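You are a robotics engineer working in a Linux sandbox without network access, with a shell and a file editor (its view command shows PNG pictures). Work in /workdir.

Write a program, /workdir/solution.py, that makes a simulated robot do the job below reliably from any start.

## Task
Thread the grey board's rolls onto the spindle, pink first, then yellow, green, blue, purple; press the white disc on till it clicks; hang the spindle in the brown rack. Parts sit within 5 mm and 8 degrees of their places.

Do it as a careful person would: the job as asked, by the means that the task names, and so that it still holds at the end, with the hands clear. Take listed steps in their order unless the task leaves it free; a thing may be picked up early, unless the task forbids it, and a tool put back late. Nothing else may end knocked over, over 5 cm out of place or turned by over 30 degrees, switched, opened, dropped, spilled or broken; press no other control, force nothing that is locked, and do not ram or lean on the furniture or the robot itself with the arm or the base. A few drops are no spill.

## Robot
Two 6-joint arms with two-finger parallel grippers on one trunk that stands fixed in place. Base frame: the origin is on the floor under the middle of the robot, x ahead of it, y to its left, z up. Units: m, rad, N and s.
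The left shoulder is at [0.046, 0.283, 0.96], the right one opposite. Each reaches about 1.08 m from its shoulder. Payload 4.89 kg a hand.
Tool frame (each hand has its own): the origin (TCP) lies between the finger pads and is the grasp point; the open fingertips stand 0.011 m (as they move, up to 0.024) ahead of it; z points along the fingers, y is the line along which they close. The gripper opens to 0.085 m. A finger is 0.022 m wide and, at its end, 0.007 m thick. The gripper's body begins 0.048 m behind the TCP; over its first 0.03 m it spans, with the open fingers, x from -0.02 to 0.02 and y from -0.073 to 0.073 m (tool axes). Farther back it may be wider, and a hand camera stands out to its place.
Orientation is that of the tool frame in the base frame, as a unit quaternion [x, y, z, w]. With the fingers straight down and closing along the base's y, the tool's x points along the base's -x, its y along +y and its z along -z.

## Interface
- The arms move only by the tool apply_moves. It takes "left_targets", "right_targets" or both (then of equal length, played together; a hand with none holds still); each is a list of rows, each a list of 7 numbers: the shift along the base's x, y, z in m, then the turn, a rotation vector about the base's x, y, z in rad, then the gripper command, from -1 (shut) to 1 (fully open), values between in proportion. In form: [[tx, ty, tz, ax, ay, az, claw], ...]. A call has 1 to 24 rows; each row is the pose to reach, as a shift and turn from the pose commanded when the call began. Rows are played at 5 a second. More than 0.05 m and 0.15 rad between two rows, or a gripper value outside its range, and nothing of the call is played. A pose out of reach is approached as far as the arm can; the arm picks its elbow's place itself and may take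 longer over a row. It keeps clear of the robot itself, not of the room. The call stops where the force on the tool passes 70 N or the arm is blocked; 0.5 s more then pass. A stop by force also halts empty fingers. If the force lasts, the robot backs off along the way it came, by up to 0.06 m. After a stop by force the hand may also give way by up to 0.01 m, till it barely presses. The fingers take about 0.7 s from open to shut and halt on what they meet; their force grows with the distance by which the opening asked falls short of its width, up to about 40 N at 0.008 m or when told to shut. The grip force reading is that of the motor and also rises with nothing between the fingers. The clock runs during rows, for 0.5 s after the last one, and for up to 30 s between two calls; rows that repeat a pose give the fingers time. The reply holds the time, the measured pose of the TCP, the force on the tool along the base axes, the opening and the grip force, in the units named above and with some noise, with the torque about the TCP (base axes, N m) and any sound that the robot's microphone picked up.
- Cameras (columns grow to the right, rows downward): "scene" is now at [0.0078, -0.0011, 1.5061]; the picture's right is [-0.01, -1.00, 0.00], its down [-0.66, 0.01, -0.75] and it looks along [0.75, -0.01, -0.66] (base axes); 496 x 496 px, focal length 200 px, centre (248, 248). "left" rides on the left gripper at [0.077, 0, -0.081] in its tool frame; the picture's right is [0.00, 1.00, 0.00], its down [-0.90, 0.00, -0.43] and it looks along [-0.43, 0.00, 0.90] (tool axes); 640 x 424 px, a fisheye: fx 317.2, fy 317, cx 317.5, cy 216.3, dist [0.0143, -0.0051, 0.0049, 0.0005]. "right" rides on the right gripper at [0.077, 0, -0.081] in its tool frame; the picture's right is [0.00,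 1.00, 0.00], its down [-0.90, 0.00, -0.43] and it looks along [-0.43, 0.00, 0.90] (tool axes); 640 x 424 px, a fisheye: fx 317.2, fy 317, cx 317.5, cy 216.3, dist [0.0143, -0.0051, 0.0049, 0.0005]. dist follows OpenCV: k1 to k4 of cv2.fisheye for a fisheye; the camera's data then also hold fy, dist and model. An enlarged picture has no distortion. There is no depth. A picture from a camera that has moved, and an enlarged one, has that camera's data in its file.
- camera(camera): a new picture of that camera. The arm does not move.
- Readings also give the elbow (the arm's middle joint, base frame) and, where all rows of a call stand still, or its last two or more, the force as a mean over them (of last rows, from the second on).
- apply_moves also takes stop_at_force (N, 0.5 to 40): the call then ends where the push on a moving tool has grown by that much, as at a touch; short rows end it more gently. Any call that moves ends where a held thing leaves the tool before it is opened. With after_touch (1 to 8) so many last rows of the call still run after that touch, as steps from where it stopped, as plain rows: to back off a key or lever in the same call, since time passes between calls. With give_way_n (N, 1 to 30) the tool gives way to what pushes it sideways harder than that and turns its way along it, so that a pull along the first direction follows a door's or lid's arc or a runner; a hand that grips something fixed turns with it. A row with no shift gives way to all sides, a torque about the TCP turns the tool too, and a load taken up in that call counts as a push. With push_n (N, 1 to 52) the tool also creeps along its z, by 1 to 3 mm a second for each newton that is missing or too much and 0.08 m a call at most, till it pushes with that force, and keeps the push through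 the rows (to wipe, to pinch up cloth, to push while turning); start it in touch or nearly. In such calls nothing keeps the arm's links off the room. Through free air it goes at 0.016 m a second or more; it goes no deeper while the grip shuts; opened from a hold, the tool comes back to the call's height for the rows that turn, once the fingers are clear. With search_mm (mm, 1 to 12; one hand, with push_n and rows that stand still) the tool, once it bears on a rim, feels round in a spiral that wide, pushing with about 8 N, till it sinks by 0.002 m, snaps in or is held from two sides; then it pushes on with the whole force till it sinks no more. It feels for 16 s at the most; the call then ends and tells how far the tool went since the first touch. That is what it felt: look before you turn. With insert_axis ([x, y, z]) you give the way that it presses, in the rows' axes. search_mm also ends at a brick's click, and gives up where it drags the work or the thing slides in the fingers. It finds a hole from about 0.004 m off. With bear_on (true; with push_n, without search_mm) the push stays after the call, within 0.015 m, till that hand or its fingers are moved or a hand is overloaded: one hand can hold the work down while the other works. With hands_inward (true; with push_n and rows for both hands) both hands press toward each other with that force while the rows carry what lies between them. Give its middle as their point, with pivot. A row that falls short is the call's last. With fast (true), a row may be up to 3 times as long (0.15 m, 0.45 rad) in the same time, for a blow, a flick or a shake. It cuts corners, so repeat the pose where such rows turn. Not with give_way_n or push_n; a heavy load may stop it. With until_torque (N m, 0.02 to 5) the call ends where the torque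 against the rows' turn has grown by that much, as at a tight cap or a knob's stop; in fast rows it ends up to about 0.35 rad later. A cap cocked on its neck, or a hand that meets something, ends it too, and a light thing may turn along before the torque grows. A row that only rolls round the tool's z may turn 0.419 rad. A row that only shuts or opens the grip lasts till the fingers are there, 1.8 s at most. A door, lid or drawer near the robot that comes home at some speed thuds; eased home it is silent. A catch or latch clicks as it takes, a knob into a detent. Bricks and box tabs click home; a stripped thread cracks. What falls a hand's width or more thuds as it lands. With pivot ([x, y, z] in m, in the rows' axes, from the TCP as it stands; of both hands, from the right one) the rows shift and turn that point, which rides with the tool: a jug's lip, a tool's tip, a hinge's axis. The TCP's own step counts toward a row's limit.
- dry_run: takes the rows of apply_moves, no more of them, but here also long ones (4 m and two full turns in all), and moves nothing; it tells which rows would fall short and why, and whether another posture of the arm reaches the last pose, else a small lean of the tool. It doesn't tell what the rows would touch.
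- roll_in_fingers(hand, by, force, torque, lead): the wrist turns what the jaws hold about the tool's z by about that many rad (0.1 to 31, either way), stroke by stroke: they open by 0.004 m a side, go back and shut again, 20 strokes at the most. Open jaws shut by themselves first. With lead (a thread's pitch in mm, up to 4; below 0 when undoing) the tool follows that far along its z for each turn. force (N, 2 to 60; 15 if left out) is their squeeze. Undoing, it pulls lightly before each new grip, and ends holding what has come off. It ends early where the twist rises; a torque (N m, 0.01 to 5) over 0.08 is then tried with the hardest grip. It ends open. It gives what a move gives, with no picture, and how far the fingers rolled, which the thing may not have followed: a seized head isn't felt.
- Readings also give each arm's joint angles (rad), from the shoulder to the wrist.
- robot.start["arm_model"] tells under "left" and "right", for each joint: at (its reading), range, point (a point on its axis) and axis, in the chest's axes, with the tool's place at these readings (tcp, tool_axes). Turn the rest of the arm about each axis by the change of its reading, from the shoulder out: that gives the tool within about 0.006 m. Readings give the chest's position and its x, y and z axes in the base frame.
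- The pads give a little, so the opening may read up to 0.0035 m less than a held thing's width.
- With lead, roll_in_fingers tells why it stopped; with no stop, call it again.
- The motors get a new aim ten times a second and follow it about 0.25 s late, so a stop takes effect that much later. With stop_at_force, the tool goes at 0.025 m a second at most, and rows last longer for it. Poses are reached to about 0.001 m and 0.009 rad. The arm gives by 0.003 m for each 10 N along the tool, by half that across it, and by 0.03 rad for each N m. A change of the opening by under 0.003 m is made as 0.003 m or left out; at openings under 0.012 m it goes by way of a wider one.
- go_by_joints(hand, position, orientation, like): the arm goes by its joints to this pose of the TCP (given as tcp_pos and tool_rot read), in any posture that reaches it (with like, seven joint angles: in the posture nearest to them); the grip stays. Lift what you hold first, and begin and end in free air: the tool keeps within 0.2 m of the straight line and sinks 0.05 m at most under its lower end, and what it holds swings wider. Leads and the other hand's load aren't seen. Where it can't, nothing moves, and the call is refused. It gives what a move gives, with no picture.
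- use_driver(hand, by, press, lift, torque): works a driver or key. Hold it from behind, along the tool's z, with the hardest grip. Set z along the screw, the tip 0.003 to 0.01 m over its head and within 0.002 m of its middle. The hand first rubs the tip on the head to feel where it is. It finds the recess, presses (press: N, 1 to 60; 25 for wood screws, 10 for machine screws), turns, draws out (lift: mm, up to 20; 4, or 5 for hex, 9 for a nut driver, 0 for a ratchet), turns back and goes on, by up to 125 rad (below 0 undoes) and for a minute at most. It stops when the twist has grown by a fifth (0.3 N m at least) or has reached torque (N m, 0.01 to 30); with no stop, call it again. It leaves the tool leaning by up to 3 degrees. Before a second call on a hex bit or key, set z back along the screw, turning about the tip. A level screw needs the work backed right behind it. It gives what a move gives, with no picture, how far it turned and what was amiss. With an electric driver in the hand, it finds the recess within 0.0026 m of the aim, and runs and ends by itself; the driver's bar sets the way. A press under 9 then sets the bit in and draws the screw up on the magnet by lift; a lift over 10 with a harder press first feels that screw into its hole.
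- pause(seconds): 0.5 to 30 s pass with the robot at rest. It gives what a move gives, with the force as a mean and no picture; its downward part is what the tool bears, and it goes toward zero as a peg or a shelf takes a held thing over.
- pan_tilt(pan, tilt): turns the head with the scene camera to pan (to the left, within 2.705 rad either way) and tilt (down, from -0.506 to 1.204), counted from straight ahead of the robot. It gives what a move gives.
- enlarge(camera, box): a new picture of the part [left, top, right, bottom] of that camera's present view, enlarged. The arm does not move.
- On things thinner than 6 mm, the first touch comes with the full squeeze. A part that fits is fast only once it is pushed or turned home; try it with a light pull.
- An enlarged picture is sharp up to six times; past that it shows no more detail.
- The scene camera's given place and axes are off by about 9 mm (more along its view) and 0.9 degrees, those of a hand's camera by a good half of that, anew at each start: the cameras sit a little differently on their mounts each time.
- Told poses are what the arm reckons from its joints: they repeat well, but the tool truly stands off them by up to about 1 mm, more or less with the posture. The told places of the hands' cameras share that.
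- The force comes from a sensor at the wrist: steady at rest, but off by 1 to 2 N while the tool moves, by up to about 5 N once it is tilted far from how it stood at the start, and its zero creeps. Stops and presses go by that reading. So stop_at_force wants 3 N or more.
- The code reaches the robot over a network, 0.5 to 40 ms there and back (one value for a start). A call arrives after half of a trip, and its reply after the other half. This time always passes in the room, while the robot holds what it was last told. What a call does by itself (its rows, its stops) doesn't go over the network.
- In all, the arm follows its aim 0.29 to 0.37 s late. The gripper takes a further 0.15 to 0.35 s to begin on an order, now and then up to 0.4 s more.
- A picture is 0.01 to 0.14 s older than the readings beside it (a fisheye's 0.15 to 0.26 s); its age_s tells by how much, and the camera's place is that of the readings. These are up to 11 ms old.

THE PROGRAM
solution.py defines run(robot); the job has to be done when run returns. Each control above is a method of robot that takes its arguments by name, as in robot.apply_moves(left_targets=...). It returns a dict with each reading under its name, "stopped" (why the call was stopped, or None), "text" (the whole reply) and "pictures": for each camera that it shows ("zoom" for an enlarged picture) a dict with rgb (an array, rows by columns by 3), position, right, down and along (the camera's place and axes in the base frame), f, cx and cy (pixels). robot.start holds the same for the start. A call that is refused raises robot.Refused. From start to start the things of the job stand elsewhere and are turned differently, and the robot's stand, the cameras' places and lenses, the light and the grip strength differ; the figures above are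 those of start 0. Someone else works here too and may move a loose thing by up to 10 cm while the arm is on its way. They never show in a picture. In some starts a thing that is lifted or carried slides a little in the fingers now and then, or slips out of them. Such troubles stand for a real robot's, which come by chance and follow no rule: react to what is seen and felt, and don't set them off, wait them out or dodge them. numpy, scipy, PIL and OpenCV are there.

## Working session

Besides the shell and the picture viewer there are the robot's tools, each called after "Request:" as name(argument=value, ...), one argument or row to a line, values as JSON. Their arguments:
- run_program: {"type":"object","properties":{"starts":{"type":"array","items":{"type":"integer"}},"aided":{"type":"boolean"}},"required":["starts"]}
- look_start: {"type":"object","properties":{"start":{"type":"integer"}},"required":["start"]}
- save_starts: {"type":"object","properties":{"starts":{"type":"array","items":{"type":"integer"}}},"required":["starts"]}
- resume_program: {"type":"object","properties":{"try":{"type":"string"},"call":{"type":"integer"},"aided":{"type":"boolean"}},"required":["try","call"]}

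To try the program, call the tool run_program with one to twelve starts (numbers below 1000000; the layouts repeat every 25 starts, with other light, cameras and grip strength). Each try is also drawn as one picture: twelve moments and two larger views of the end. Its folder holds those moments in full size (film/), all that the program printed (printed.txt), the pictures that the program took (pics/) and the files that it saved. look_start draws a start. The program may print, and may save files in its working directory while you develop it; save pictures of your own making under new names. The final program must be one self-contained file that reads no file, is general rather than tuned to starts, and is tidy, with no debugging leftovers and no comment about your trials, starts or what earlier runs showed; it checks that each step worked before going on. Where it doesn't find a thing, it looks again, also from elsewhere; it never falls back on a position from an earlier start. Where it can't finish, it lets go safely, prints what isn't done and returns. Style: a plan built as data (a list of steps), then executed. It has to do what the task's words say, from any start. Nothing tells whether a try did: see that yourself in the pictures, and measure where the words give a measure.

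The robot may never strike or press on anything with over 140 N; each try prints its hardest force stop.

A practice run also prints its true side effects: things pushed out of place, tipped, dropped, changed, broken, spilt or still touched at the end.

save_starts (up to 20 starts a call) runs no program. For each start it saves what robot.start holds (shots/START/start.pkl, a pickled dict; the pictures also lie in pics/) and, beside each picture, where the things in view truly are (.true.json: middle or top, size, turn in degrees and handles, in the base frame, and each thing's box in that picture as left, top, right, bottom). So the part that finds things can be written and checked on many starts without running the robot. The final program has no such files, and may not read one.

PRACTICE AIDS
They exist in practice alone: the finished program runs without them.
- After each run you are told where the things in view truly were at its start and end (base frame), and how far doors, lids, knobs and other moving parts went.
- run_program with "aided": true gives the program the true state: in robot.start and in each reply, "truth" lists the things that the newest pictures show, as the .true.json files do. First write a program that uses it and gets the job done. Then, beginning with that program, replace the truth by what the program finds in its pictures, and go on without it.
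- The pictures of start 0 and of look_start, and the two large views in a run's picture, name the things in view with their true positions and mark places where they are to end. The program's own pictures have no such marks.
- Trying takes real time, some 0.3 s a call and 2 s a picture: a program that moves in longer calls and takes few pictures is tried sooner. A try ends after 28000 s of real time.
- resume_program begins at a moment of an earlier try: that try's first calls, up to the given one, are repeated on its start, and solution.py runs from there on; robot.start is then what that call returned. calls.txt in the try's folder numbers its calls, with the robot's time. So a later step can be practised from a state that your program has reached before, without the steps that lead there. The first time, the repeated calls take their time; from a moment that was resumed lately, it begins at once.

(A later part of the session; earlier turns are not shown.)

```bash
cd /workdir; cat src/30_* src/35_*
```

```text
# ---------------------------------------------------------------- pictures

class View:
    """One picture with its camera. The hand's calibration corrects the told place and axes."""

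    def __init__(self, picture, tool, correction, opening, mat_colour=None):
        self.rgb = picture["rgb"]
        self.focal = np.array([picture["f"], picture.get("fy", picture["f"])], float)
        self.centre = np.array([picture["cx"], picture["cy"]], float)
        self.distortion = picture.get("dist")
        self.tool = tool
        self.told = self.tool @ CAMERA_MOUNT
        self.correction = correction
        self.fingers = Thing("fingers", finger_solids(opening), self.tool)
        self.pads = Thing("pads", pad_solids(opening), self.tool @ frame(axes=turn(UP * np.pi / 2)))
        self.mat_colour = np.full(3, 100.0) if mat_colour is None else mat_colour
        self._blurred = {}
        self._open = np.ones(self.rgb.shape[:2], np.uint8)
        for solid in self.fingers.solids:
            corners = np.vstack([points for points, _ in solid.edges(None, 4 * MM)])
            self.cover(to_world(tool, corners[corners[:, 2] > -0.07]))

    @property
    def pose(self):
        return self.told @ frame(self.correction[:3], turn(self.correction[3:6]))

    @property
    def eye(self):
        return to_world(self.told, self.correction[:3])

    def _bend(self, angle):
        return 1 + sum(k * angle ** (2 * i + 2) for i, k in enumerate(self.distortion))

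    def project(self, points):
        p, focal = to_local(self.pose, points), self.focal * (1 + self.correction[6])
        if self.distortion is None:
            return p[..., :2] / np.maximum(p[..., 2:], 1e-4) * focal + self.centre
        off = np.hypot(p[..., :1], p[..., 1:2]) + 1e-12
        angle = np.arctan2(off, p[..., 2:])
        return p[..., :2] / off * angle * self._bend(angle) * focal + self.centre

    def shows(self, pixels, border=3):
        size = np.array(self.rgb.shape[1::-1])
        within = np.all((pixels > border) & (pixels < size - 1 - border), axis=-1)
        if self.distortion is not None:
            within &= np.linalg.norm(pixels - self.centre, axis=-1) < 1.05 * self.focal[0]
        return within

    def cover(self, points):
        """Marks the part of the picture that these points span as hidden."""
        cv2.fillConvexPoly(self._open, cv2.convexHull(self.project(points).astype(np.int32)), 0)

    def sees(self, pixels):
        """Which pixels lie in the picture and clear of the fingers."""
        return self.shows(pixels) & (sample(self._open, pixels) > 0)

    def unblocked(self, points, things):
        """Which points the camera sees past these things."""
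        ahead = np.cumsum(np.linspace(0.7, 8, 44)) * MM
        probes = points[:, None] + unit(self.eye - points)[:, None] * ahead[:, None]
        free = np.ones(len(points), bool)
        for thing in things:
            free[free] = thing.distance(probes[free], 0).min(axis=1) > -0.15 * MM
        return free

    def tones(self, blur):
        """Brightness and two colour differences, on a scale that exposure hardly changes."""
        blur = round(2 ** (round(2 * np.log2(max(blur, 0.7))) / 2), 2)
        if blur not in self._blurred:
            smooth = cv2.GaussianBlur(self.rgb.astype(np.float32), (0, 0), blur)
            self._blurred[blur] = cv2.transform(np.log(smooth + 25), TONE_MIX)
        return self._blurred[blur], blur

    def balance(self, board):
        """Takes the board's grey mat as the measure of light and colour."""
        pixels = self.project(to_world(board.pose, grid_points((-0.1, -0.27, 0), (0.1, 0.27, 0), 6 * MM)))
        pixels = pixels[self.sees(pixels)]
        if len(pixels) > 150:
            self.mat_colour = np.median(sample(self.rgb, pixels), axis=0)

    def likeness(self, tint):
        """For each pixel, from 0 to 1, how well it has that tint."""
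        if tint == "hole":
            pits = cv2.morphologyEx(self.tones(1)[0][..., 0], cv2.MORPH_BLACKHAT, np.ones((21, 21), np.uint8))
            return np.clip(pits / 0.25 - 0.2, 0, 1)
        balanced = cv2.GaussianBlur(self.rgb, (0, 0), 0.7) * (0.4 / (self.mat_colour + 1))
        hue, saturation, value = cv2.split(cv2.cvtColor(balanced.astype(np.float32), cv2.COLOR_RGB2HSV))
        wanted, spread, *ranges = TINTS[tint]
        likeness = np.exp(-(((hue - wanted + 180) % 360 - 180) / spread) ** 4 / 2)
        for level, (low, high) in zip((saturation, value), ranges):
            likeness *= np.clip(0.5 + np.minimum(level - low, high - level) / 0.1, 0, 1)
        return likeness


TONE_MIX = np.array([[0.33, 0.34, 0.33], [0.8, -0.8, 0], [0.4, 0.4, -0.8]], np.float32)


def sample(image, pixels):
    pixels = np.asarray(pixels, np.float32)
    flat = pixels.reshape(-1, 2)
    flat = np.pad(flat, ((0, -len(flat) % 256), (0, 0))).reshape(-1, 256, 2)
    values = cv2.remap(image, flat, None, cv2.INTER_LINEAR, borderMode=cv2.BORDER_REPLICATE)
    values = values.reshape(-1, *image.shape[2:])[:pixels.size // 2]
    return values.reshape(pixels.shape[:-1] + image.shape[2:])


# ---------------------------------------------------------------- fitting shapes to edges

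FAINT_EDGE = 0.06


class Outline:
    """The edges of a thing that one view shows, kept in the thing's own frame."""

    def __init__(self, thing, view, others=()):
        self.view = view
        others = [] if thing is view.pads else [*others, view.fingers]
        self.pixel = np.linalg.norm(view.eye - thing.middle) / view.focal[0]
        points, tangents = thing.edges(view.eye, max(1.5 * MM, 4 * self.pixel), loose=False)
        pixels, among_fingers = view.project(points), np.linalg.norm(points - view.eye, axis=1) < 0.17
        keep = view.sees(pixels) | view.shows(pixels) & among_fingers
        keep &= np.abs(np.sum(unit(points - view.eye) * tangents, axis=1)) < 0.97
        keep[keep] = view.unblocked(points[keep], [thing, *others])
        self.points = to_local(thing.pose, points[keep])
        self.tangents = tangents[keep] @ thing.pose[:3, :3]

    def trace(self, pose):
        """The edge points, their pixels, the direction across the edge, and how far a shift moves it."""
        tiny = 1e-5
        points = to_world(pose, self.points)
        pixels = self.view.project(points)
        slopes = np.stack([self.view.project(points + tiny * e) - pixels for e in np.eye(3)], -1) / tiny
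        across = unit(np.einsum("nij,nj->ni", slopes, self.tangents @ pose[:3, :3].T))[:, ::-1] * [1, -1]
        return points, pixels, across, np.einsum("ni,nij->nj", across, slopes)

    def votes(self, pose, shifts, blur):
        """For each shift of the thing, how much of its outline then lies on an edge."""
        points, _, across, _ = self.trace(pose)
        image, blur = self.view.tones(blur / self.pixel)
        pixels = self.view.project(points + shifts[:, None])
        contrast = np.linalg.norm(sample(image, pixels + blur * across) - sample(image, pixels - blur * across), axis=-1)
        return np.sum(contrast / (contrast + 2 * FAINT_EDGE), axis=1)

    def match(self, pose, reach):
        """Looks across each edge, up to reach, for the picture's own edge."""
        points, pixels, across, answer = self.trace(pose)
        span = max(reach / self.pixel, 1.5)
        image, blur = self.view.tones(min(span / 3, 4))
        count = int(np.ceil(span / (0.7 * blur)))
        offsets = np.arange(-count - 3, count + 4) * 0.7 * blur
        spots = pixels[:, None] + offsets[:, None] * across[:, None]
        along = across[:, None, ::-1] * [1, -1]
        profile = sum(sample(image, spots + k * 1.5 * blur * along) for k in (-1, 0, 1)) / 3
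        contrast = np.linalg.norm(profile[:, 4:] - profile[:, :-4], axis=-1)
        before, here, after = contrast[:, :-2], contrast[:, 1:-1], contrast[:, 2:]
        strength = np.where((here >= before) & (here > after), here / (here + FAINT_EDGE), 0) ** 2
        offsets = offsets[3:-3] + 0.35 * blur * (after - before) / np.maximum(
            2 * here - before - after, 1e-6).clip(min=np.abs(after - before))
        merit = strength * np.exp(-(offsets / span) ** 2)
        best = np.arange(len(points)), merit.argmax(axis=1)
        zoom = np.sum(across * (pixels - self.view.centre), axis=1)
        return Match(points, answer, zoom, offsets[best], merit[best], span)


@dataclass
class Match:
    points: np.ndarray
    answer: np.ndarray   # pixels across the edge for each metre that the point shifts
    zoom: np.ndarray     # the same for a change of the focal length by its own size
    miss: np.ndarray     # pixels to the picture's edge
    merit: np.ndarray    # 0 where there is no edge, 1 on a strong one
    span: float          # the reach in pixels

    def pose_rows(self, origin):
        return np.hstack([self.answer, np.cross(self.points - origin, self.answer)])

    def equations(self, rows):
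        weighted = rows.T * self.merit / self.span ** 2
        return weighted @ rows, weighted @ self.miss


def outlines_of(thing, views, others=()):
    outlines = (Outline(thing, view, others) for view in views)
    return [outline for outline in outlines if len(outline.points) >= 12]


def support(thing, outlines):
    """The share of a thing's outline that lies on edges, to within what the cameras' aim is good for."""
    reaches = [max(0.0035 * np.linalg.norm(outline.view.eye - thing.middle), 0.5 * MM) for outline in outlines]
    merits = [outline.match(thing.pose, reach).merit for outline, reach in zip(outlines, reaches)]
    return float(np.concatenate(merits).mean()) if merits else 0.0


def refine(thing, outlines, slack, reaches):
    """Moves a thing onto the edges in its views; slack is how far each of its six ways may give."""
    pose, gone = thing.pose.copy(), np.zeros(6)
    prior = 1 / np.square(slack)
    for reach in reaches:
        spin = np.append(np.zeros(3), pose[:3, 2] * thing.is_round / 1e-4)
        normal, pull = np.diag(prior) + np.outer(spin, spin), -prior * gone
        for outline in outlines:
            match = outline.match(pose, reach * MM)
            more_normal, more_pull = match.equations(match.pose_rows(pose[:3, 3]))
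            normal, pull = normal + more_normal, pull + more_pull
        step = np.linalg.solve(normal, pull)
        gone += step
        pose = nudged(pose, step)
    return thing.at(pose)


# ---------------------------------------------------------------- calibrating the hand cameras

FREE = np.array([10 * MM] * 3 + [0.3] * 3)
LEVEL = np.array([10 * MM] * 3 + [1e-4, 1e-4, 0.3])
STEADY = np.array([10 * MM, 10 * MM, 0.8 * MM, 1e-4, 1e-4, 0.3])
RESTING = np.array([10 * MM, 10 * MM, 0.1 * MM, 0.003, 0.003, 0.3])
SETTLING = np.array([MM] * 3 + [0.03] * 3)
CAMERA_SLACK = np.array([4 * MM, 4 * MM, 7 * MM, 0.006, 0.006, 0.006, 0.003])


def calibrate_on_pads(views):
    """Finds the shift of one hand's camera that puts its own finger pads where they show."""
    for spread, step, blur in ((12 * MM, 1.5 * MM, 0.8 * MM), (1.5 * MM, 0.5 * MM, 0.3 * MM)):
        shifts = grid_points([-spread] * 3, [spread] * 3, step).reshape(-1, 3) * [1, 1, 1.8]
        votes = sum(Outline(view.pads, view).votes(view.pads.pose, -shifts @ view.told[:3, :3].T, blur)
                    for view in views)
        views[0].correction[:3] += shifts[votes.argmax()]


def calibrate(views, things, reaches):
    """Fits the things' poses and the cameras' corrections to all the views at once."""
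    cameras = list({id(view.correction): view.correction for view in views}.values())
    poses = 6 * len(things)
    slack = np.concatenate([LEVEL if thing.axis[2] > 0.99999 else FREE for thing in things]
                           + [CAMERA_SLACK] * len(cameras))
    outlines = [(i, outline) for i, thing in enumerate(things)
                for outline in outlines_of(thing, views, things[:i] + things[i + 1:])]
    outlines += [(None, outline) for view in views for outline in outlines_of(view.pads, [view])]
    for reach in reaches:
        normal = np.diag(1 / slack ** 2)
        pull = -normal @ np.concatenate([np.zeros(poses), *cameras])
        for i, outline in outlines:
            view = outline.view
            match = outline.match(view.pads.pose, 0.6 * MM) if i is None else outline.match(things[i].pose, reach * MM)
            rows = np.zeros((len(match.points), len(slack)))
            if i is not None:
                rows[:, 6 * i:6 * i + 6] = match.pose_rows(things[i].place)
            first = poses + 7 * [camera is view.correction for camera in cameras].index(True)
            rows[:, first:first + 6] = -match.pose_rows(view.eye) @ np.kron(np.eye(2), view.told[:3, :3])
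            rows[:, first + 6] = match.zoom
            more_normal, more_pull = match.equations(rows)
            normal, pull = normal + more_normal, pull + more_pull
        step = np.linalg.solve(normal, pull)
        for thing, part in zip(things, step[:poses].reshape(-1, 6)):
            thing.pose = nudged(thing.pose, part)
        for correction, part in zip(cameras, step[poses:].reshape(-1, 7)):
            correction += part


# ---------------------------------------------------------------- finding things

LIKELY = 0.24          # the support from edges that makes a fit worth a closer look
SURE = 0.33            # that shows a thing to be where it is expected
PLAIN = 0.42           # that leaves no doubt what it is
PERFECT = 0.56         # or how it lies
DESK_HEIGHT = 0.75     # where the search for the board starts; the fit measures it


def gathered(views, images, points):
    """The mean, over the views that see each point, of their images there."""
    total, count = np.zeros(points.shape[:-1], np.float32), np.full(points.shape[:-1], 0.3, np.float32)
    for view, image in zip(views, images):
        pixels = view.project(points)
        seen = view.sees(pixels)
        total += seen * sample(image, pixels)
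        count += seen
    return total / count


def find_board(views):
    """The grey oblong, darker than the desk and bluer than the floor."""
    step, height = 4 * MM, DESK_HEIGHT + BOARD_THICKNESS
    grid = grid_points((0.35, -0.8, height), (1.35, 0.8, height), step)[:, :, 0]
    paleness = [view.tones(1)[0] @ np.float32([1, 0, 2.5]) for view in views]
    plan = gathered(views, [np.clip(image - np.median(image), -0.5, 0.5) for image in paleness], grid)
    offsets = grid_points((-0.34, -0.34, 0), (0.34, 0.34, 0), step)[:, :, 0]
    best, board = 0.2, None
    for yaw in np.radians(np.arange(-90, 90, 3)):
        x, y, _ = (offsets @ turn(UP * yaw)).transpose(2, 0, 1)
        sides = [(way * x - 0.114, np.abs(y) < 0.27) for way in (-1, 1)]
        sides += [(way * y - 0.286, np.abs(x) < 0.1) for way in (-1, 1)]
        kernels = [np.sign(beyond) * (np.abs(beyond) < 0.03) * beside for beyond, beside in sides]
        steps = [cv2.filter2D(plan, -1, np.float32(2 * kernel / np.abs(kernel).sum())) for kernel in kernels]
        response = np.min(steps, axis=0) + np.mean(steps, axis=0)
        peak = np.unravel_index(response.argmax(), response.shape)
        if response[peak] > best:
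            best, board = response[peak], Thing("board", SHAPES["board"], frame(grid[peak], turn(UP * yaw)))
    return board


def ground_height(board, points):
    """The height of the board or of the desk under the points."""
    beyond = np.any(np.abs(to_local(board.pose, points)[..., :2]) > board.bounds[1, :2], axis=-1)
    return board.place[2] - BOARD_THICKNESS * beyond


def settled(thing, board):
    """An upright thing as it would rest there: level, or leaning over the board's edge."""
    foot = grid_points(thing.bounds[0] * [1, 1, 0], thing.bounds[1] * [1, 1, 0], MM).reshape(-1, 3)
    foot = foot[thing.at(np.eye(4)).distance(foot) < 0.1 * MM]
    middle, half = thing.middle, thing.bounds[1, 2] / 2
    level = turn_between(thing.axis, UP) @ thing.pose[:3, :3]
    pose = frame(middle, level)
    for _ in range(3):
        spots = to_world(pose, foot)
        heights = ground_height(board, spots)
        normal, height = UP, heights.max()
        if np.ptp(heights) > 0:
            hull = ConvexHull(np.column_stack([(spots - middle)[:, :2], heights]), qhull_options="QJ")
            facets = hull.equations[hull.equations[:, 2] > 0.5]
            under = facets[np.argmax(facets[:, 3] / facets[:, 2])]
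            normal, height = under[:3], -under[3] / under[2]
        middle[2] = height + half / normal[2]
        pose = frame(middle - half * normal, turn_between(UP, normal) @ level)
    return thing.at(pose)


def trued(thing, board, sight=UP):
    """A thing seen to lie about as the ground would bear it, laid just so by a shift along the line of sight."""
    axis = settled(thing, board).axis
    axis = axis * np.sign(axis @ thing.axis)
    if axis @ thing.axis > 0.992:
        thing = thing.turned(rotvec_of(turn_between(thing.axis, axis)))
    points = thing.edges(thing.middle + UP, MM)[0]
    gap = np.min(points[:, 2] - ground_height(board, points))
    if abs(gap) > 3 * MM or sight[2] < 0.4 or thing.name == "spindle" and abs(thing.axis[2]) > 0.9:
        return thing
    return thing.at(shifted(thing.pose, -gap * sight / sight[2]))


def stencils(thing):
    """For each tint of a thing: points about its middle, weighted + where it shows and - beside that.

    A colourless thing is known by the dark of its hole.
    """
    spots = np.random.default_rng(0).uniform(thing.bounds[0] - 7 * MM, thing.bounds[1] + 7 * MM, (40000, 3))
    radius, top = np.hypot(spots[:, 0], spots[:, 1]), np.abs(spots[:, 2] - thing.bounds[1, 2]) < 1.5 * MM
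    masks = {}
    for tint in dict.fromkeys(solid.tint for solid in thing.solids if solid.tint):
        gap = np.min([solid.distance(spots) for solid in thing.solids if solid.tint == tint], axis=0)
        masks[tint] = gap < 0, (gap > 2 * MM) & (gap < 7 * MM) & (spots[:, 2] > 0)
    if not masks:
        masks["hole"] = top & (radius < 4 * MM), top & (radius > 8 * MM) & (radius < 17 * MM)
    found = {}
    for tint, (inside, beside) in masks.items():
        inside, beside = spots[inside][:150], spots[beside][:200]
        weights = [1 / len(inside)] * len(inside) + [-1 / len(beside)] * len(beside)
        found[tint] = np.vstack([inside, beside]) - thing.bounds.mean(axis=0), np.array(weights)
    return found


def seeds(views, images, patterns, grid, count):
    """The places in a stack of level grids where a thing's tints look most like it, the likeliest first."""
    step, response = grid[1, 0, 0, 0] - grid[0, 0, 0, 0], 0
    for tint, (points, weights) in patterns.items():
        spun = np.vstack([points @ turn(UP * angle) for angle in np.arange(0, 6.28, 0.2)])
        bins = (np.arange(-30, 32) - 0.5) * step
        kernel = np.histogram2d(spun[:, 0], spun[:, 1], bins, weights=np.resize(weights, len(spun)))[0]
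        response += np.atleast_3d(cv2.filter2D(gathered(views, images[tint], grid), -1, np.float32(kernel)))
    peaks = (response == ndimage.maximum_filter(response, round(0.05 / step))) & (response > 0.35 * response.max())
    return grid[peaks][np.argsort(-response[peaks])[:count]]


def match_tints(thing, views, images, patterns, spot, rests):
    """For each rest (its axes, the height of the middle, its play): the pose near a spot that the tints fit best."""
    random, step, size = np.random.default_rng(0), 2.5 * MM, np.ptp(thing.bounds, axis=0).max()
    wide = 0.8 * size + 0.01
    low, high = spot - (wide, wide, wide - min(rest[1] for rest in rests)), spot + (wide, wide, size + 0.01)
    volumes = {tint: gathered(views, images[tint], grid_points(low, high, step)) for tint in patterns}
    for axes, height, play in rests:
        scatter = np.array([0.2 * size, 0.2 * size, min(play * 0.04, 0.2 * size), play, play, 3])
        places, turns = spot + [height * UP], Rotation.from_matrix([axes])
        for count in (3000,) + (400,) * 9:
            noise, parents = random.normal(size=(count, 6)) * scatter, random.integers(len(places), size=count)
            places = places[parents] + noise[:, :3]
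            turns = Rotation.from_rotvec(noise[:, 3:] * UP) * turns[parents]
            turns = Rotation.from_rotvec(noise[:, 3:] * (1 - UP)) * turns
            scores = 0
            for tint, (points, weights) in patterns.items():
                spots = (points @ turns.as_matrix().transpose(0, 2, 1) + places[:, None] - low) / step
                scores += ndimage.map_coordinates(volumes[tint], spots.transpose(2, 0, 1), order=1) @ weights
            keep = np.argsort(-scores)[:20]
            places, turns, score = places[keep], turns[keep], scores[keep[0]] / len(patterns)
            scatter = 0.78 * np.minimum(scatter, [0.07 * size] * 3 + [0.25] * 3)
        rough = thing.at(frame(places[0], turns[0].as_matrix()) @ frame(-thing.bounds.mean(axis=0)))
        if score > 0.1:
            yield from (rough.turned(yaw * UP) for yaw in ((0,) if thing.is_round else (0, 0.2, -0.2, 0.4, -0.4)))


def guesses(thing, board):
    """The poses from which to fit a thing whose tints matched, each with its slack."""
    if thing.axis[2] < 0.7:
        return [(thing, FREE), (thing.flipped(), FREE)]
    found = []
    for shift in (0, 5 * MM, -5 * MM, 12 * MM, -12 * MM):
        resting = settled(thing.at(shifted(thing.pose, shift * (1 - UP))), board)
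        if all(angle_between(resting.axis, other.axis) > 0.1 or abs(resting.place[2] - other.place[2]) > 4 * MM
               for other, _ in found):
            found.append((resting, RESTING))
    return found


def fit_edges(thing, views, others, slack, spreads, settling=0):
    """The thing moved onto its edges from up to the first of the spreads away, and their support."""
    outlines = outlines_of(thing, views, others)
    if not outlines:
        return thing, 0.0
    for spread in spreads:
        shifts = grid_points([-spread] * 3, [spread] * 3, spread / 5).reshape(-1, 3)
        shifts = shifts[np.abs(shifts[:, 2]) < 2 * slack[2]]
        votes = sum(outline.votes(thing.pose, shifts, spread / 7) for outline in outlines)
        thing = thing.at(shifted(thing.pose, shifts[votes.argmax()]))
    thing = refine(thing, outlines, slack, (3, 2.5, 2, 2, 1.5))
    outlines = outlines_of(thing, views, others)
    thing = refine(thing, outlines, np.maximum(slack, settling), (1.5, 1, 1, 0.7, 0.5, 0.5, 0.3, 0.3))
    return thing, support(thing, outlines)


def tipped(thing):
    """Other ways in which a thing at rest may lean."""
    turns = [(0.3, 0, 0), (-0.3, 0, 0), (0, 0.3, 0), (0, -0.3, 0)]
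    if 0.6 < thing.axis[2] < 0.95:
        turns.insert(0, rotvec_of(turn_between(thing.axis, UP)))
    return [thing.turned(rotvec) for rotvec in turns]


def tumbled(thing):
    """The ways in which a thing may lie after a fall, where little more than its place is known."""
    if thing.name not in RINGS:
        return tipped(thing) + [thing.flipped()] * (thing.name == "spindle")
    upright = thing.at(frame(thing.middle - thing.bounds.mean(axis=0)))
    return [upright.turned(turn(UP * bearing) @ (tilt, 0, 0))
            for tilt, count in ((0, 1), (0.4, 6), (0.8, 10), (1.2, 12), (np.pi / 2, 13))
            for bearing in np.arange(count) * 2 * np.pi / count]


def best_fit(thing, views, others, alternatives=()):
    """The thing fitted near where it was, and its support. Given alternatives, its lean is in doubt too."""
    best, held = fit_edges(thing, views, others, STEADY, [5 * MM], SETTLING if alternatives else 0)
    for start in [thing, *alternatives] if alternatives else []:
        other, more = fit_edges(start, views, others, FREE, [5 * MM if start is thing else 10 * MM])
        if more > 1.06 * held:
            best, held = other, more
        if held > PERFECT:
            break
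    return best, held


def candidates(thing, views, board, others, margin):
    """Fits of a thing with their support: on the ground up to margin beyond the board, then on top of things."""
    patterns = stencils(thing)
    images = {tint: [view.likeness(tint) for view in views] for tint in patterns}
    reach = np.abs(board.pose[:3, :3]) @ (board.bounds[1] + (margin, margin, 0))
    grid = grid_points(board.place - reach, board.place + reach, 2.5 * MM)[:, :, :1]
    lift = min(thing.bounds[1, 2], 14 * MM) * UP
    grid[..., 2] = ndimage.uniform_filter(ground_height(board, grid), 15)
    rests = [(np.eye(3), thing.bounds[1, 2] / 2, 0.04), (turn((np.pi / 2, 0, 0)), thing.bounds[1, 0], 0.1)]
    fixture = thing.name in ("socket", "rack")
    spreads = (20 * MM, 7 * MM) if thing.name in ("rack", "spindle") else (10 * MM,)
    spots = seeds(views, images, patterns, grid + lift, 10)
    for spot in spots[np.argsort(board.distance(spots) // 0.04, kind="stable")]:
        if all(other.distance(spot[None])[0] > 0 for other in others):
            for rough in match_tints(thing, views, images, patterns, spot - lift, rests[:1] if fixture else rests):
                fits = [fit_edges(guess, views, others, slack, spreads, SETTLING) for guess, slack in guesses(rough, board)]
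                yield max(fits, key=lambda fit: fit[1])
    for spot in [] if fixture else seeds(views, images, patterns, grid + lift + np.outer(range(10), 0.012 * UP), 4):
        for rough in match_tints(thing, views, images, patterns, spot, [(np.eye(3), 0, 1.2)]):
            yield best_fit(rough, views, others, tumbled(rough))


def search(thing, views, board, others, margin, hunch=None):
    """Looks for a thing, at last also where the hunch has it; gives its likeliest fits with their support."""
    found = []
    hunches = (best_fit(hunch, views, others, tipped(hunch)) for _ in range(hunch is not None))
    for fit, held in itertools.chain(candidates(thing, views, board, others, margin), hunches):
        if held > PLAIN:
            return [(fit, held)]
        found.append((fit, held))
    found.sort(key=lambda pair: -pair[1])
    return [(fit, held) for i, (fit, held) in enumerate(found) if held > LIKELY
            and all(np.linalg.norm(fit.middle - better.middle) > 0.015 for better, _ in found[:i])][:3]


def has_tint(roll, views, others):
    """Whether what the views show of a roll has its colour."""
    points, weights = stencils(roll)[roll.name]
    points = roll.middle + points[weights > 0] @ roll.pose[:3, :3].T
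    shares = [[0]]
    for view in views:
        pixels = view.project(points[view.unblocked(points, others)])
        if view.sees(pixels).any():
            shares.append(sample(view.likeness(roll.name), pixels[view.sees(pixels)]))
    return np.concatenate(shares).mean() > 0.1


def slid(spindle, view):
    """The loaded spindle where its rolls' colours show best, after a slide and a swing between the pads."""
    closing, pivot = view.tool[:3, 1], view.tool[:3, 3]
    facing = unit(np.cross(closing, spindle.axis))
    facing *= np.sign(facing @ (view.eye - spindle.place))
    across = np.linspace(-0.95, 0.95, 11)[:, None, None]
    band = ROLL_RADIUS * (across * closing + np.sqrt(1 - across ** 2) * facing) + spindle.place
    band = (band + np.linspace(0.1, 0.9, 5)[:, None] * ROLL_WIDTH * spindle.axis).reshape(-1, 3)
    rolls = [(band + roll.bounds[0, 2] * spindle.axis, view.likeness(roll.tint)) for roll in spindle.solids if roll.loose]
    slides = grid_points((-0.016, 0, -0.046), (0.016, 0, 0.046), 2 * MM).reshape(-1, 3)
    slides = slides @ np.array([facing, closing, spindle.axis])
    best, found = -np.inf, spindle
    for angle in np.arange(-0.8, 0.81, 0.05):
        swung, scores = frame(pivot, turn(angle * closing)) @ frame(-pivot), 0
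        for points, image in rolls:
            rays = to_world(swung, points + slides[:, None]) - view.eye
            pixels = view.project(view.eye + rays)
            areas = np.maximum(-rays @ swung[:3, :3] @ facing, 0) / np.linalg.norm(rays, axis=-1) ** 3
            scores += np.sum(areas * view.sees(pixels) * (sample(image, pixels) - 0.4), axis=1)
        if scores.max() > best:
            best, found = scores.max(), spindle.at(swung @ shifted(spindle.pose, slides[scores.argmax()]))
    return found


def track(thing, views, others, alternatives=()):
    """The thing fitted near where it was; None if it is gone."""
    fit, held = best_fit(thing, views, others, alternatives)
    return fit if held > SURE and (thing.name not in COLOURS or has_tint(fit, views, others)) else None


def track_load(load, view, others):
    """A thing in the fingers, which may have swung or sunk between the pads; None if it does not show."""
    closing = view.tool[:3, 1]
    if len(load.solids) > 1:
        load = slid(load, view)
        return track(load, [view], others, [load.turned(angle * closing) for angle in (-0.12, 0.12)])
    swung = [load.turned(angle * closing) for angle in (-0.25, 0.25, -0.5, 0.5)]
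    sunk = [load.at(shifted(load.pose, -depth * UP)) for depth in (0.014, 0.03)]
    return track(load, [view], others, swung + sunk)
```

```bash
cd /workdir; cat src/40_* src/50_* src/60_*
```

```text
# ---------------------------------------------------------------- the robot's shape and reach

SHOULDER = np.array([0.06, 0.42, 0.96])
UPPER_ARM, FOREARM, WRIST_OFFSET, WRIST_LENGTH, TOOL_LENGTH = 0.425, 0.392, 0.134, 0.1, 0.242
WRIST_CAP = 0.035      # how far the balls that cover a wrist joint go on past its axis
FULL_OPENING = 0.085
PAD_HALF_WIDTH = 11 * MM
DOWN = np.diag([-1.0, 1.0, -1.0])
CAMERA_MOUNT = frame((0.077, 0, -0.081), turn((0, -0.4448, 0)) @ turn((0, 0, np.pi / 2)))


def tool_axes(heading, lean):
    """Fingers down, leaning by lean degrees toward heading; the camera trails behind them."""
    return turn(UP * np.radians(heading)) @ turn((0, -np.radians(lean), 0)) @ DOWN


def fingertip(opening):
    """How far the fingertips stand ahead of the tool point."""
    return np.interp(opening, [0.025, 0.0425, 0.055, 0.068, 0.085], [24.4, 22.8, 20.6, 17.5, 11.4]) * MM


def finger_joints(opening):
    """(y, z) in mm of a finger's pad root, its outer knee and its outer knuckle."""
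    half, tip = opening / 2 / MM, fingertip(opening) / MM
    knuckle = (np.interp(half, [0, 21, 42.5], [53, 60, 60]), np.interp(half, [0, 21, 42.5], [-64, -74, -89]))
    return (half + 7, tip - 42), (half + 23, tip - 49), knuckle


@functools.cache
def hand_balls(opening):
    """Balls (x, y, z, radius) that cover the hand, in the tool frame; the pads' come first."""
    half, tip = opening / 2 / MM, fingertip(opening) / MM
    pads = [(x, y, tip, 0) for x in (-11, 0, 11) for y in (half, half + 7)]
    pads += [(x, half + 3.7, tip - back, 3.8) for x in (-7.5, 0, 7.5) for back in range(4, 40, 7)]
    root, knee, knuckle = finger_joints(opening)
    links = [(x, *spot, 7) for x in (-7, 7) for spot in np.linspace(root, knee, 3)]
    links += [(x, *spot, 7) for x in (-12, 0, 12) for spot in np.linspace(root, (13, -80), 6)[1:]]
    links += [(x, *spot, 8) for x in (-6, 6) for spot in np.linspace(knee, knuckle, 5)]
    body = [(x, y, -57, 9) for x in (-7, 7) for y in (0, 10, 20)] + [(0, 0, -80, 22), (0, 25, -88, 20)]
    body += [(27 * np.cos(a), 27 * np.sin(a), -108, 12) for a in np.linspace(0, np.pi, 7)]
    body += [(0, 0, z, 40) for z in range(-135, -275, -27)]
    body += [(80, 0, -100, 21), (62, 0, -111, 9), (46, 0, -119, 9)] + [(-45, 8, z, 13) for z in (-90, -101, -113)]
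    pads, rest = (np.array(part, float) * MM for part in (pads, links + body))
    mirror = np.array([1, -1, 1, 1])
    return np.vstack([pads, pads * mirror]), np.vstack([rest, (rest * mirror)[rest[:, 1] > MM]])


def finger_solids(opening):
    """The fingers and the palm, as they block the hand camera's view."""
    half, tip = opening / 2 / MM, fingertip(opening) / MM
    root, knee, knuckle = finger_joints(opening)
    pad = [(half - 0.5, tip + 1), (half + 9, tip + 1), (half + 12, tip - 38), (half - 0.5, tip - 38)]
    links = [(half - 1, tip - 37), (knee[0] + 8, knee[1] + 8), (knuckle[0] + 8, knuckle[1] - 6),
             (0, -100), (0, -48), (min(half, 20) - 0.5, -48)]
    return [Prism([(side * y, z) for y, z in outline], (-width, width))
            for side in (-1, 1) for outline, width in ((pad, 12), (links, 20))]


def pad_solids(opening):
    """The pads' own outline (rubber, then its backing), with x along the line of closing."""
    half, tip = opening / 2 / MM, fingertip(opening) / MM
    side = [(10.75, tip - 37.5), (10.75, tip - 3.2), (5.4, tip - 0.4), (0, tip + 0.5)]
    outline = side + [(-y, z) for y, z in side[2::-1]]
    return [Prism(outline, (way * (half + a), way * (half + b)))
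            for way in (-1, 1) for a, b in ((0, 1.6), (1.6, 6.8))]


@dataclass
class Posture:
    wrist: np.ndarray    # heading of the arm, then the pitch, sway and roll of the wrist
    balls: np.ndarray    # (x, y, z, radius) along the wrist and forearm
    ease: float          # 1 well within the arm's limits, 0 at one, below 0 past it


def posture(side, pose):
    """How the arm (side 1 left, -1 right) holds the tool at pose."""
    shoulder = SHOULDER * [1, side, 1]
    x, z = pose[:3, 0], pose[:3, 2]
    centre = pose[:3, 3] - TOOL_LENGTH * z
    out = centre - shoulder
    heading = np.arctan2(out[1], out[0]) + side * np.arcsin(WRIST_OFFSET / max(np.hypot(out[0], out[1]), 0.2))
    ahead, left = turn(UP * heading).T[:2]
    link = unit(np.cross(z, left))
    pitch, sway = np.arctan2(link[2], link @ ahead), np.arcsin(np.clip(z @ left, -1, 1))
    roll = np.arctan2(np.cross(x, link) @ z, -link @ x)
    inner = centre - WRIST_LENGTH * link
    outer = inner + side * WRIST_OFFSET * left
    span = np.linalg.norm(outer - shoulder)
    ease = min((UPPER_ARM + FOREARM - 0.004 - span) / 0.025, (span - 0.32) / 0.05, (2.92 - abs(roll)) / 0.25,
               (1.25 - abs(sway)) / 0.25, (1.9 - abs(pitch)) / 0.4, (out[0] - 0.2) / 0.05, 1)
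    rise = np.arccos(min((UPPER_ARM ** 2 + span ** 2 - FOREARM ** 2) / (2 * UPPER_ARM * span), 1))
    elbow = shoulder + UPPER_ARM * turn(-left * rise) @ unit(outer - shoulder)
    spots = np.vstack([centre - WRIST_CAP * z, np.linspace(centre, inner - WRIST_CAP * link, 6),
                       np.linspace(inner, outer + side * WRIST_CAP * left, 7), np.linspace(outer, elbow, 12)[1:7]])
    return Posture(np.array([heading, pitch, sway, roll]), np.column_stack([spots, [0.047] * len(spots)]), ease)


def wrist_axes(wrist):
    heading, pitch, sway, roll = wrist
    return turn(UP * heading) @ turn((0, -pitch, 0)) @ turn((sway, 0, 0)) @ DOWN @ turn(UP * roll)


def swing(side, start, goal):
    """Poses along a straight move, easing in and out, in which the wrist's joints turn evenly."""
    first, last = posture(side, start).wrist, posture(side, goal).wrist
    shift = goal[:3, 3] - start[:3, 3]
    count = int(max(np.linalg.norm(shift) / 0.028, np.abs(last - first).sum() / 0.095)) + 2
    parts = [t * t * (3 - 2 * t) for t in np.arange(1, count + 1) / count]
    return [frame(start[:3, 3] + t * shift, wrist_axes(first + t * (last - first))) for t in parts]


# ---------------------------------------------------------------- working one hand

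class Trouble(Exception):
    """Something did not go as meant; the step may be tried again after a new look round."""


class Hand:
    """One arm with its gripper and its camera."""

    def __init__(self, robot, name):
        self.robot, self.name = robot, name
        self.side = 1 if name == "left" else -1
        self.reading = robot.start
        self.aim = self.pose             # the pose last commanded
        self.asked = FULL_OPENING        # the opening last commanded
        self.load = None                 # the thing held, in the tool frame
        self.correction = np.zeros(7)    # the camera's shift, turn and change of focal length
        self.mat_colour = None
        self.sounds = []                 # what was heard while it moved
        self.first_picture = robot.start["pictures"][name]

    @property
    def pose(self):
        turned = Rotation.from_quat(self.reading[self.name + "_tool_rot"])
        return frame(self.reading[self.name + "_tcp_pos"], turned.as_matrix())

    @property
    def opening(self):
        return self.reading[self.name + "_grip_width"]

    @property
    def force(self):
        return np.array(self.reading[self.name + "_wrist_force"])

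    def play(self, poses, **options):
        """Moves through the poses; returns whether it got to their end."""
        for first in range(0, len(poses), 24):
            batch = poses[first:first + 24]
            claw = 2 * self.asked / FULL_OPENING - 1
            rows = [[*(pose - self.aim)[:3, 3], *rotvec_of(pose[:3, :3] @ self.aim[:3, :3].T), claw] for pose in batch]
            self.reading = self.robot.apply_moves(**{self.name + "_targets": np.array(rows).tolist()}, **options)
            stopped = self.reading["stopped"]
            self.sounds.append(self.reading.get("heard", ""))
            self.aim = self.pose if stopped else batch[-1]
            if self.load and self.opening < self.asked + 2 * MM:
                name, self.load = self.load.name, None
                raise Trouble(f"the {name} slipped out of the fingers")
            if stopped:
                return False
        return True

    def follow(self, poses):
        if not self.play(poses + poses[-1:] * 2):
            raise Trouble(f"the {self.name} arm was stopped: {self.reading['stopped']}")

    def move(self, goal):
        self.follow(swing(self.side, self.aim, goal))

    def feel(self, goal, force):
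        """Goes straight to the goal, or until it is pushed back that hard; returns how far short it is."""
        shift, spin = (goal - self.aim)[:3, 3], rotvec_of(goal[:3, :3] @ self.aim[:3, :3].T)
        count = int(np.clip(np.linalg.norm(shift) / (4 * MM), 2, 22))
        poses = [nudged(self.aim, np.append(shift, spin) * (i + 1) / count) for i in range(count)]
        self.play(poses + poses[-1:], stop_at_force=force)
        return float((goal - self.pose)[:3, 3] @ unit(shift))

    def press(self, direction, limit, until):
        """Pushes harder and harder, straight along the direction, up to a force or until it is done."""
        start, unloaded = self.aim, self.force
        while (push := self.force - unloaded) @ direction > -limit and (self.aim - start)[:3, 3] @ direction < 0.05:
            done = until()
            sideways = push - (push @ direction) * direction
            self.follow([shifted(self.aim, 2.5 * MM * direction + 0.2 * MM * sideways)])
            if done:
                break
        self.move(start)

    def grip(self, opening):
        self.asked = float(np.clip(opening, 0, FULL_OPENING))
        self.play([self.aim] * 3)

    def lens(self):
        """The camera in the tool frame: it tells where points would show, without a new picture."""
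        return View(self.first_picture, np.eye(4), self.correction, self.opening)

    def _view(self, picture):
        axes = turn(rotvec_of(np.column_stack([picture["right"], picture["down"], picture["along"]])))
        tool = frame(self.pose[:3, 3], axes @ CAMERA_MOUNT[:3, :3].T)
        return View(picture, tool, self.correction, self.opening, self.mat_colour)

    def look(self, board):
        view = self._view(self.robot.camera(camera=self.name)["pictures"][self.name])
        view.balance(board)
        self.mat_colour = view.mat_colour
        return view

    def look_at(self, thing, margin=10 * MM):
        """An enlarged picture of the part of the view that holds the thing."""
        points = thing.edges(self.pose[:3, 3], 10 * MM)[0]
        points = (points[:, None] + margin * np.vstack([np.eye(3), -np.eye(3)])).reshape(-1, 3)
        pixels = self.lens().project(to_local(self.pose, points))
        size = np.array(self.first_picture["rgb"].shape[1::-1])
        low, high = np.clip(pixels.min(axis=0), 0, size), np.clip(pixels.max(axis=0), 0, size)
        half = np.clip((high - low).max() / 2, 55, size.min() / 2 - 1)
        centre = np.clip((low + high) / 2, half, size - half)
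        box = [int(edge) for edge in (*(centre - half), *(centre + half))]
        return self._view(self.robot.enlarge(camera=self.name, box=box)["pictures"]["zoom"])


# ---------------------------------------------------------------- choosing ways and grips

RELEASE_GAP = 4 * MM
DESK = [block((-2000, 2000), (-2000, 2000), (-100, -8.7)), block((-117.5, 117.5), (-290, 290), (-50, 0))]
CLUTTER = [block((190, 900), (-900, 900), (-50, 32))]


class Space:
    """The known things as obstacles."""

    def __init__(self, board, things):
        self.board = board
        self.things = [Thing("ground", DESK, board.pose), *things]
        self.clutter = Thing("clutter", CLUTTER, board.pose)

    def without(self, name):
        return Space(self.board, [thing for thing in self.things[1:] if thing.name != name])

    def room(self, side, pose, opening, load=None, beside=(), caution=1):
        """From 1 for plenty of room at a pose down to 0 or less where the arm touches or can't reach.

        The things named in beside are those that the hand is meant to work close to.
        """
        stance = posture(side, pose)
        if stance.ease <= 0:
            return stance.ease
        pads, rest = hand_balls(round(opening, 3))
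        carried = np.zeros((0, 3)) if load is None else load.edges(np.zeros(3), 8 * MM)[0]
        centres = np.vstack([to_world(pose, np.vstack([carried, pads[:, :3], rest[:, :3]])), stance.balls[:, :3]])
        radii = np.concatenate([np.zeros(len(carried)), pads[:, 3], rest[:, 3], stance.balls[:, 3]])
        counts = [len(carried), len(pads), len(rest), len(stance.balls)]
        wanted, close = (np.repeat(gaps, counts) * MM for gaps in ([5, 5, 8, 20], [np.nan, 0.7, 4, 15]))
        bulky = radii > 10 * MM
        room = min(stance.ease, np.min(self.clutter.distance(centres[bulky]) - radii[bulky]) / (10 * MM))
        for thing in self.things:
            gaps = thing.distance(centres, within=0.11) - radii
            room = min(room, np.nanmin(gaps / (close if thing.name in beside else caution * wanted)))
        return room

    def least_room(self, side, poses, floor, *more, **options):
        """The least room along the poses; gives up once it is under floor."""
        least = 1
        for pose in poses:
            least = min(least, self.room(side, pose, *more, **options))
            if least <= floor:
                break
        return least

    def route(self, hand, goal):
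        """Legs of poses that take a hand to the goal over everything, with a load as low as it safely goes."""
        side, start, opening = hand.side, hand.aim, max(hand.opening, hand.asked)
        options = dict(load=hand.load, caution=3)
        enough = 0.9 * min(self.room(side, pose, opening, **options) for pose in (start, goal))
        short = np.linalg.norm((goal - start)[:3, 3]) < 0.07
        heights = (0, 0.07, 0.11, 0.15, 0.19, 0.24, 0.3) if short or hand.load else (0.18, 0.24, 0.3)
        best, chosen = min(0, enough - 0.1), None
        for height in heights:
            stops = [start, *(raised(side, pose, self.board.place[2] + height) for pose in (start, goal)), goal]
            legs = [swing(side, a, b) for a, b in zip(stops, stops[1:]) if a is not b]
            room = self.least_room(side, itertools.chain(*legs), best, opening, **options)
            if room > best:
                best, chosen = room, legs
            if best >= max(enough, 0):
                break
        if chosen is None:
            raise Trouble(f"no clear way for the {hand.name} hand")
        return chosen


def raised(side, pose, height):
    """The pose lifted to a height, and drawn in toward the shoulder where the reach asks for it."""
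    if pose[2, 3] >= height:
        return pose
    lifted = shifted(pose, (height - pose[2, 3]) * UP)
    inward = unit((SHOULDER * [1, side, 1] - pose[:3, 3]) * (1 - UP))
    choices = [shifted(lifted, 0.015 * i * inward) for i in range(10)]
    return max(choices, key=lambda choice: min(posture(side, choice).ease, 0.6))


def viewpoint(space, hand, target, heading, lean, distance):
    """A free pose of the hand whose camera faces the target from as near that side as it can."""
    wanted = tool_axes(heading, lean) @ CAMERA_MOUNT[:3, :3]
    choices = [tool_axes(heading + aside, lean + more) for aside in range(-120, 121, 20) for more in range(-10, 41, 10)]
    for axes in sorted(choices, key=lambda axes: -np.sum((axes @ CAMERA_MOUNT[:3, :3] * wanted) @ [0.2, 0.2, 1])):
        pose = frame(target - axes @ to_world(CAMERA_MOUNT, distance * UP), axes)
        if space.room(hand.side, pose, hand.opening, hand.load, caution=4) > 0.6:
            return pose
    return None


@dataclass
class Grip:
    pose: np.ndarray     # of the tool, in the thing's frame
    width: float
    gap: float           # between each open finger and the thing
    standoff: float      # how far back along the fingers the last look is taken
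    cost: float


def ring_grips(radius, width, leans):
    """Grips across a ring, the fingers' lowest corner just above its lower face."""
    fits = (1.5, 7, 0), (1.5, 4, 0.25), (0.26 * width / MM, 5, 0.4)
    for (lean, cost), (height, gap, more) in itertools.product(leans, fits):
        axes, way = tool_axes(0, lean), np.copysign(1, lean)
        corner = np.array([-way * max(11 - 0.15 * abs(lean), 3), 0, height]) * MM
        place = corner - axes @ (way * PAD_HALF_WIDTH, 0, fingertip(2 * radius))
        yield Grip(frame(place, axes), 2 * radius, gap * MM, 0.05, cost + more)


def shaft_grips(radius, leans, heights):
    """Grips across the spindle at some heights, the fingertips reaching past its axis."""
    for (lean, cost), (i, height), (depth, gap, more) in itertools.product(
            leans, enumerate(heights), ((11, 11, 0), (7, 6, 0.25))):
        axes = tool_axes(0, lean)
        pose = frame(height * MM * UP - axes[:, 2] * (fingertip(2 * radius) - depth * MM), axes)
        shut = hand_balls(2 * radius)[0]
        if np.all(SHAPES["spindle"][0].distance(to_world(pose, shut[:, :3])) - shut[:, 3] > -0.5 * MM):
            yield Grip(pose, 2 * radius, gap * MM, 0.085, cost + more + 0.06 * i)


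def pressing_grips(leans):
    """Poses over the spindle with a fingertip on the disc at either side of the pin."""
    for lean, cost in leans:
        axes = tool_axes(0, lean)
        place = (DISC_SEAT + DISC_WIDTH + 5 * MM) * UP - axes @ (np.sign(lean) * PAD_HALF_WIDTH, 0, fingertip(0))
        yield Grip(frame(place, axes), 10 * MM, 4 * MM, 0.05, cost)


ALL_LEANS = [(lean * way, abs(lean - 90) / 300) for way in (-1, 1) for lean in range(20, 161, 14)]
ROLL_GRIPS = list(ring_grips(ROLL_RADIUS, ROLL_WIDTH, [(-25, 0), (-35, 0.1), (25, 0.3), (-45, 0.3), (-60, 0.5)]))
DISC_GRIPS = list(ring_grips(DISC_RADIUS, DISC_WIDTH, [(-15, 0), (-25, 0.1), (0, 0.15), (20, 0.3), (-40, 0.4),
                                                       (-60, 0.6)]))
BARE_GRIPS = list(shaft_grips(BARREL_RADIUS, [(-25, 0), (25, 0.1), (-65, 0.2), (45, 0.2), (-80, 0.3), (-45, 0.35),
                                              (60, 0.35)], (62, 76, 48)))
LOADED_GRIPS = list(shaft_grips(ROLL_RADIUS, [(60, 0), (52, 0.05), (68, 0.1), (45, 0.2), (-65, 0.4), (-75, 0.4),
                                              (80, 0.3), (-55, 0.5), (-90, 0.5)], (61, 69, 53)))
BARE_SHIFTING_GRIPS = [*shaft_grips(BARREL_RADIUS, ALL_LEANS, (52, 40, 72, 32)),
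                       *shaft_grips(FLANGE_RADIUS, [(lean, cost + 0.3) for lean, cost in ALL_LEANS], (14,))]
LOADED_SHIFTING_GRIPS = list(shaft_grips(ROLL_RADIUS, ALL_LEANS, (61,)))
PRESSING_GRIPS = list(pressing_grips([(0, 0), (-12, 0.1), (12, 0.15), (-25, 0.25), (25, 0.3), (-40, 0.5)]))


@dataclass
class Seat:
    """Where a thing is to go."""
    host: Thing          # what takes it; the way in runs down this thing's axis
    poses: list          # of the thing in the host's frame, best first; its spin is free
    entry: float         # the length of the way in
    leeway: float        # how far short of home it may be let go

    def holds(self, thing):
        homes = [thing.at(self.host.pose @ pose) for pose in self.poses]
        return any(np.linalg.norm(home.middle - thing.middle) < 5 * MM and home.axis @ thing.axis > 0.985
                   for home in homes)


def ring_seat(spindle, ring, lift, leeway):
    """The seat of a ring on the spindle, either face up."""
    home = ring.at(frame(lift * UP))
    return Seat(spindle, [home.pose, home.flipped().pose], SPINDLE_LENGTH + 6 * MM - lift, leeway)


def spins(pose, tool):
    """Even turns about the axis of a thing at pose, one of which leaves the jaws of the tool on it level."""
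    first = np.arctan2(pose[2, 1], pose[2, 0]) - np.arctan2(tool[1, 1], tool[0, 1])
    return [frame(axes=turn(UP * (first + angle))) for angle in np.radians(np.arange(0, 360, 15))]


def grasp_room(space, side, thing, grip, pose, floor=0):
    """The room for coming in along the fingers to a grasp at pose and shutting them."""
    opening = grip.width + 2 * grip.gap
    backs = (fingertip(grip.width) - fingertip(opening), -grip.standoff, -0.015, -0.035)
    poses = [pose @ frame(back * UP) for back in backs] + [shifted(pose, 0.025 * UP)]
    return space.least_room(side, poses, floor, opening, beside=("ground", thing.name))


def best_grasp(space, side, thing, grip, floor):
    """The room and the tool's pose in the thing's frame, for the best spin of a grip."""
    best, chosen = floor, None
    tools = [grip.pose]
    if thing.name != "spindle" and thing.axis[2] < 0.6:
        tools.append(thing.at(np.eye(4)).flipped().pose @ grip.pose)
    choices = [spin @ tool for tool in tools for spin in spins(thing.pose, tool)]
    for choice in sorted(choices, key=lambda choice: awkwardness(side, thing.pose @ choice)):
        room = grasp_room(space, side, thing, grip, thing.pose @ choice, best)
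        if room > best:
            best, chosen = room, choice
        if best > 0.95:
            break
    return best, chosen


def best_seating(space, side, load, width, seat, floor):
    """The room and the thing's pose in the host's frame, for the best way of seating a load."""
    best, chosen = floor, None
    for rank, pose in enumerate(seat.poses):
        tools = [(seat.host.pose @ pose @ spin @ inverse(load.pose), pose @ spin)
                 for spin in spins(seat.host.pose @ pose, inverse(load.pose))]
        for tool, choice in sorted(tools, key=lambda pair: awkwardness(side, pair[0])):
            poses = [shifted(tool, part * seat.entry * seat.host.axis) for part in (0, 1, 0.5)]
            room = space.least_room(side, poses, best, width + 2 * RELEASE_GAP, load, beside=("ground", seat.host.name))
            if room * 0.97 ** rank > best:
                best, chosen = room * 0.97 ** rank, choice
            if best > 0.9:
                return best, chosen
    return best, chosen


def awkwardness(side, pose):
    stance = posture(side, pose)
    return abs(stance.wrist[2]) + 0.1 * abs(stance.wrist[3]) + 0.5 * abs(stance.wrist[1] - 0.4) - 2 * stance.ease


def choose_grasp(space, hands, thing, grips, seat):
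    """The hand, grip and tool pose (in the thing's frame) that suit the pick and the seat, if any; or None."""
    best, chosen = -np.inf, None
    rest = space.without(thing.name)
    hands = sorted(hands, key=lambda hand: -hand.side * (thing.middle[1] + (seat.host.place[1] if seat else 0)))
    for grip, hand in itertools.product(sorted(grips, key=lambda grip: grip.cost), hands):
        floor = max(best + grip.cost + 0.04, 0.1)
        if floor >= 1:
            break
        room, pose = best_grasp(space, hand.side, thing, grip, floor)
        if seat and pose is not None:
            room = min(room, best_seating(rest, hand.side, thing.at(inverse(pose)), grip.width, seat, floor)[0])
        if room > floor:
            best, chosen = room - grip.cost, (hand, grip, pose)
    return chosen


def resting_places(space, thing, slopes=(0,)):
    """Poses in which a thing lies just over the board: for each slope, the farthest from other things first."""
    if thing.name == "spindle":
        lying = turn((0, np.pi / 2 + 0.079 * (len(thing.solids) == 1), 0))
        rests = [(heading, lying) for heading in range(0, 360, 30)]
    else:
        rests = [(0, np.eye(3)), (0, turn((np.pi, 0, 0)))]
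    spots = grid_points((-0.06, -0.22, 0), (0.06, 0.22, 0), 0.02).reshape(-1, 3)
    found = []
    for slope, (heading, lying) in itertools.product(slopes, rests):
        axes = turn(UP * np.radians(heading)) @ turn((0, slope, 0)) @ lying
        points = thing.at(frame(axes=axes)).edges(np.zeros(3), 6 * MM)[0]
        offset = -np.append(points.mean(axis=0)[:2], points[:, 2].min() - 3 * MM)
        points = to_world(space.board.pose, (points + offset)[::6] + spots[:, None])
        gaps = np.min([other.distance(points, 0.03).min(axis=1) for other in space.things[1:]], axis=0)
        found += [(abs(slope) - gaps[i], frame(spots[i] + offset, axes)) for i in np.argsort(-gaps)[:12:4]]
    return [pose for _, pose in sorted(found, key=lambda pair: pair[0])]


def viewing_pose(space, hand, mouth, host):
    """A pose near the mouth of a seat from which the fingers and their load hide little of the host."""
    lens, points = hand.lens(), host.edges(mouth[:3, 3], 6 * MM)[0]
    points = points[::len(points) // 120 + 1]
    lens.cover(hand.load.edges(lens.eye, 4 * MM)[0])
    back = -unit(mouth[:3, 0] * (1 - UP))

    def merit(choice):
        far, angle, up = choice
        local = to_local(shifted(mouth, far * turn(UP * angle) @ back + up * UP), points)
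        return lens.sees(lens.project(local)).mean() - 4 * (far + up) - 0.02 * abs(angle)

    choices = itertools.product((0.02, 0.035, 0.05, 0.07, 0.09), np.radians(range(-135, 181, 45)), (0.012, 0.04))
    for far, angle, up in sorted(choices, key=merit, reverse=True):
        pose = shifted(mouth, far * turn(UP * angle) @ back + up * UP)
        if space.room(hand.side, pose, hand.opening, hand.load) > 0.5:
            return pose
    return mouth


def way_out(space, hand, direction):
    """The nearest pose where the open hand stands clear, going about that way with the jaws' gaps kept."""
    closing = hand.aim[:3, 1]
    direction = unit(direction - (direction @ closing) * closing)
    choices = [shifted(hand.aim, far * direction) for far in np.arange(0.04, 0.125, 0.01)]
    return max(choices, key=lambda pose: min(space.room(hand.side, pose, hand.opening, caution=3), 0.9))
```

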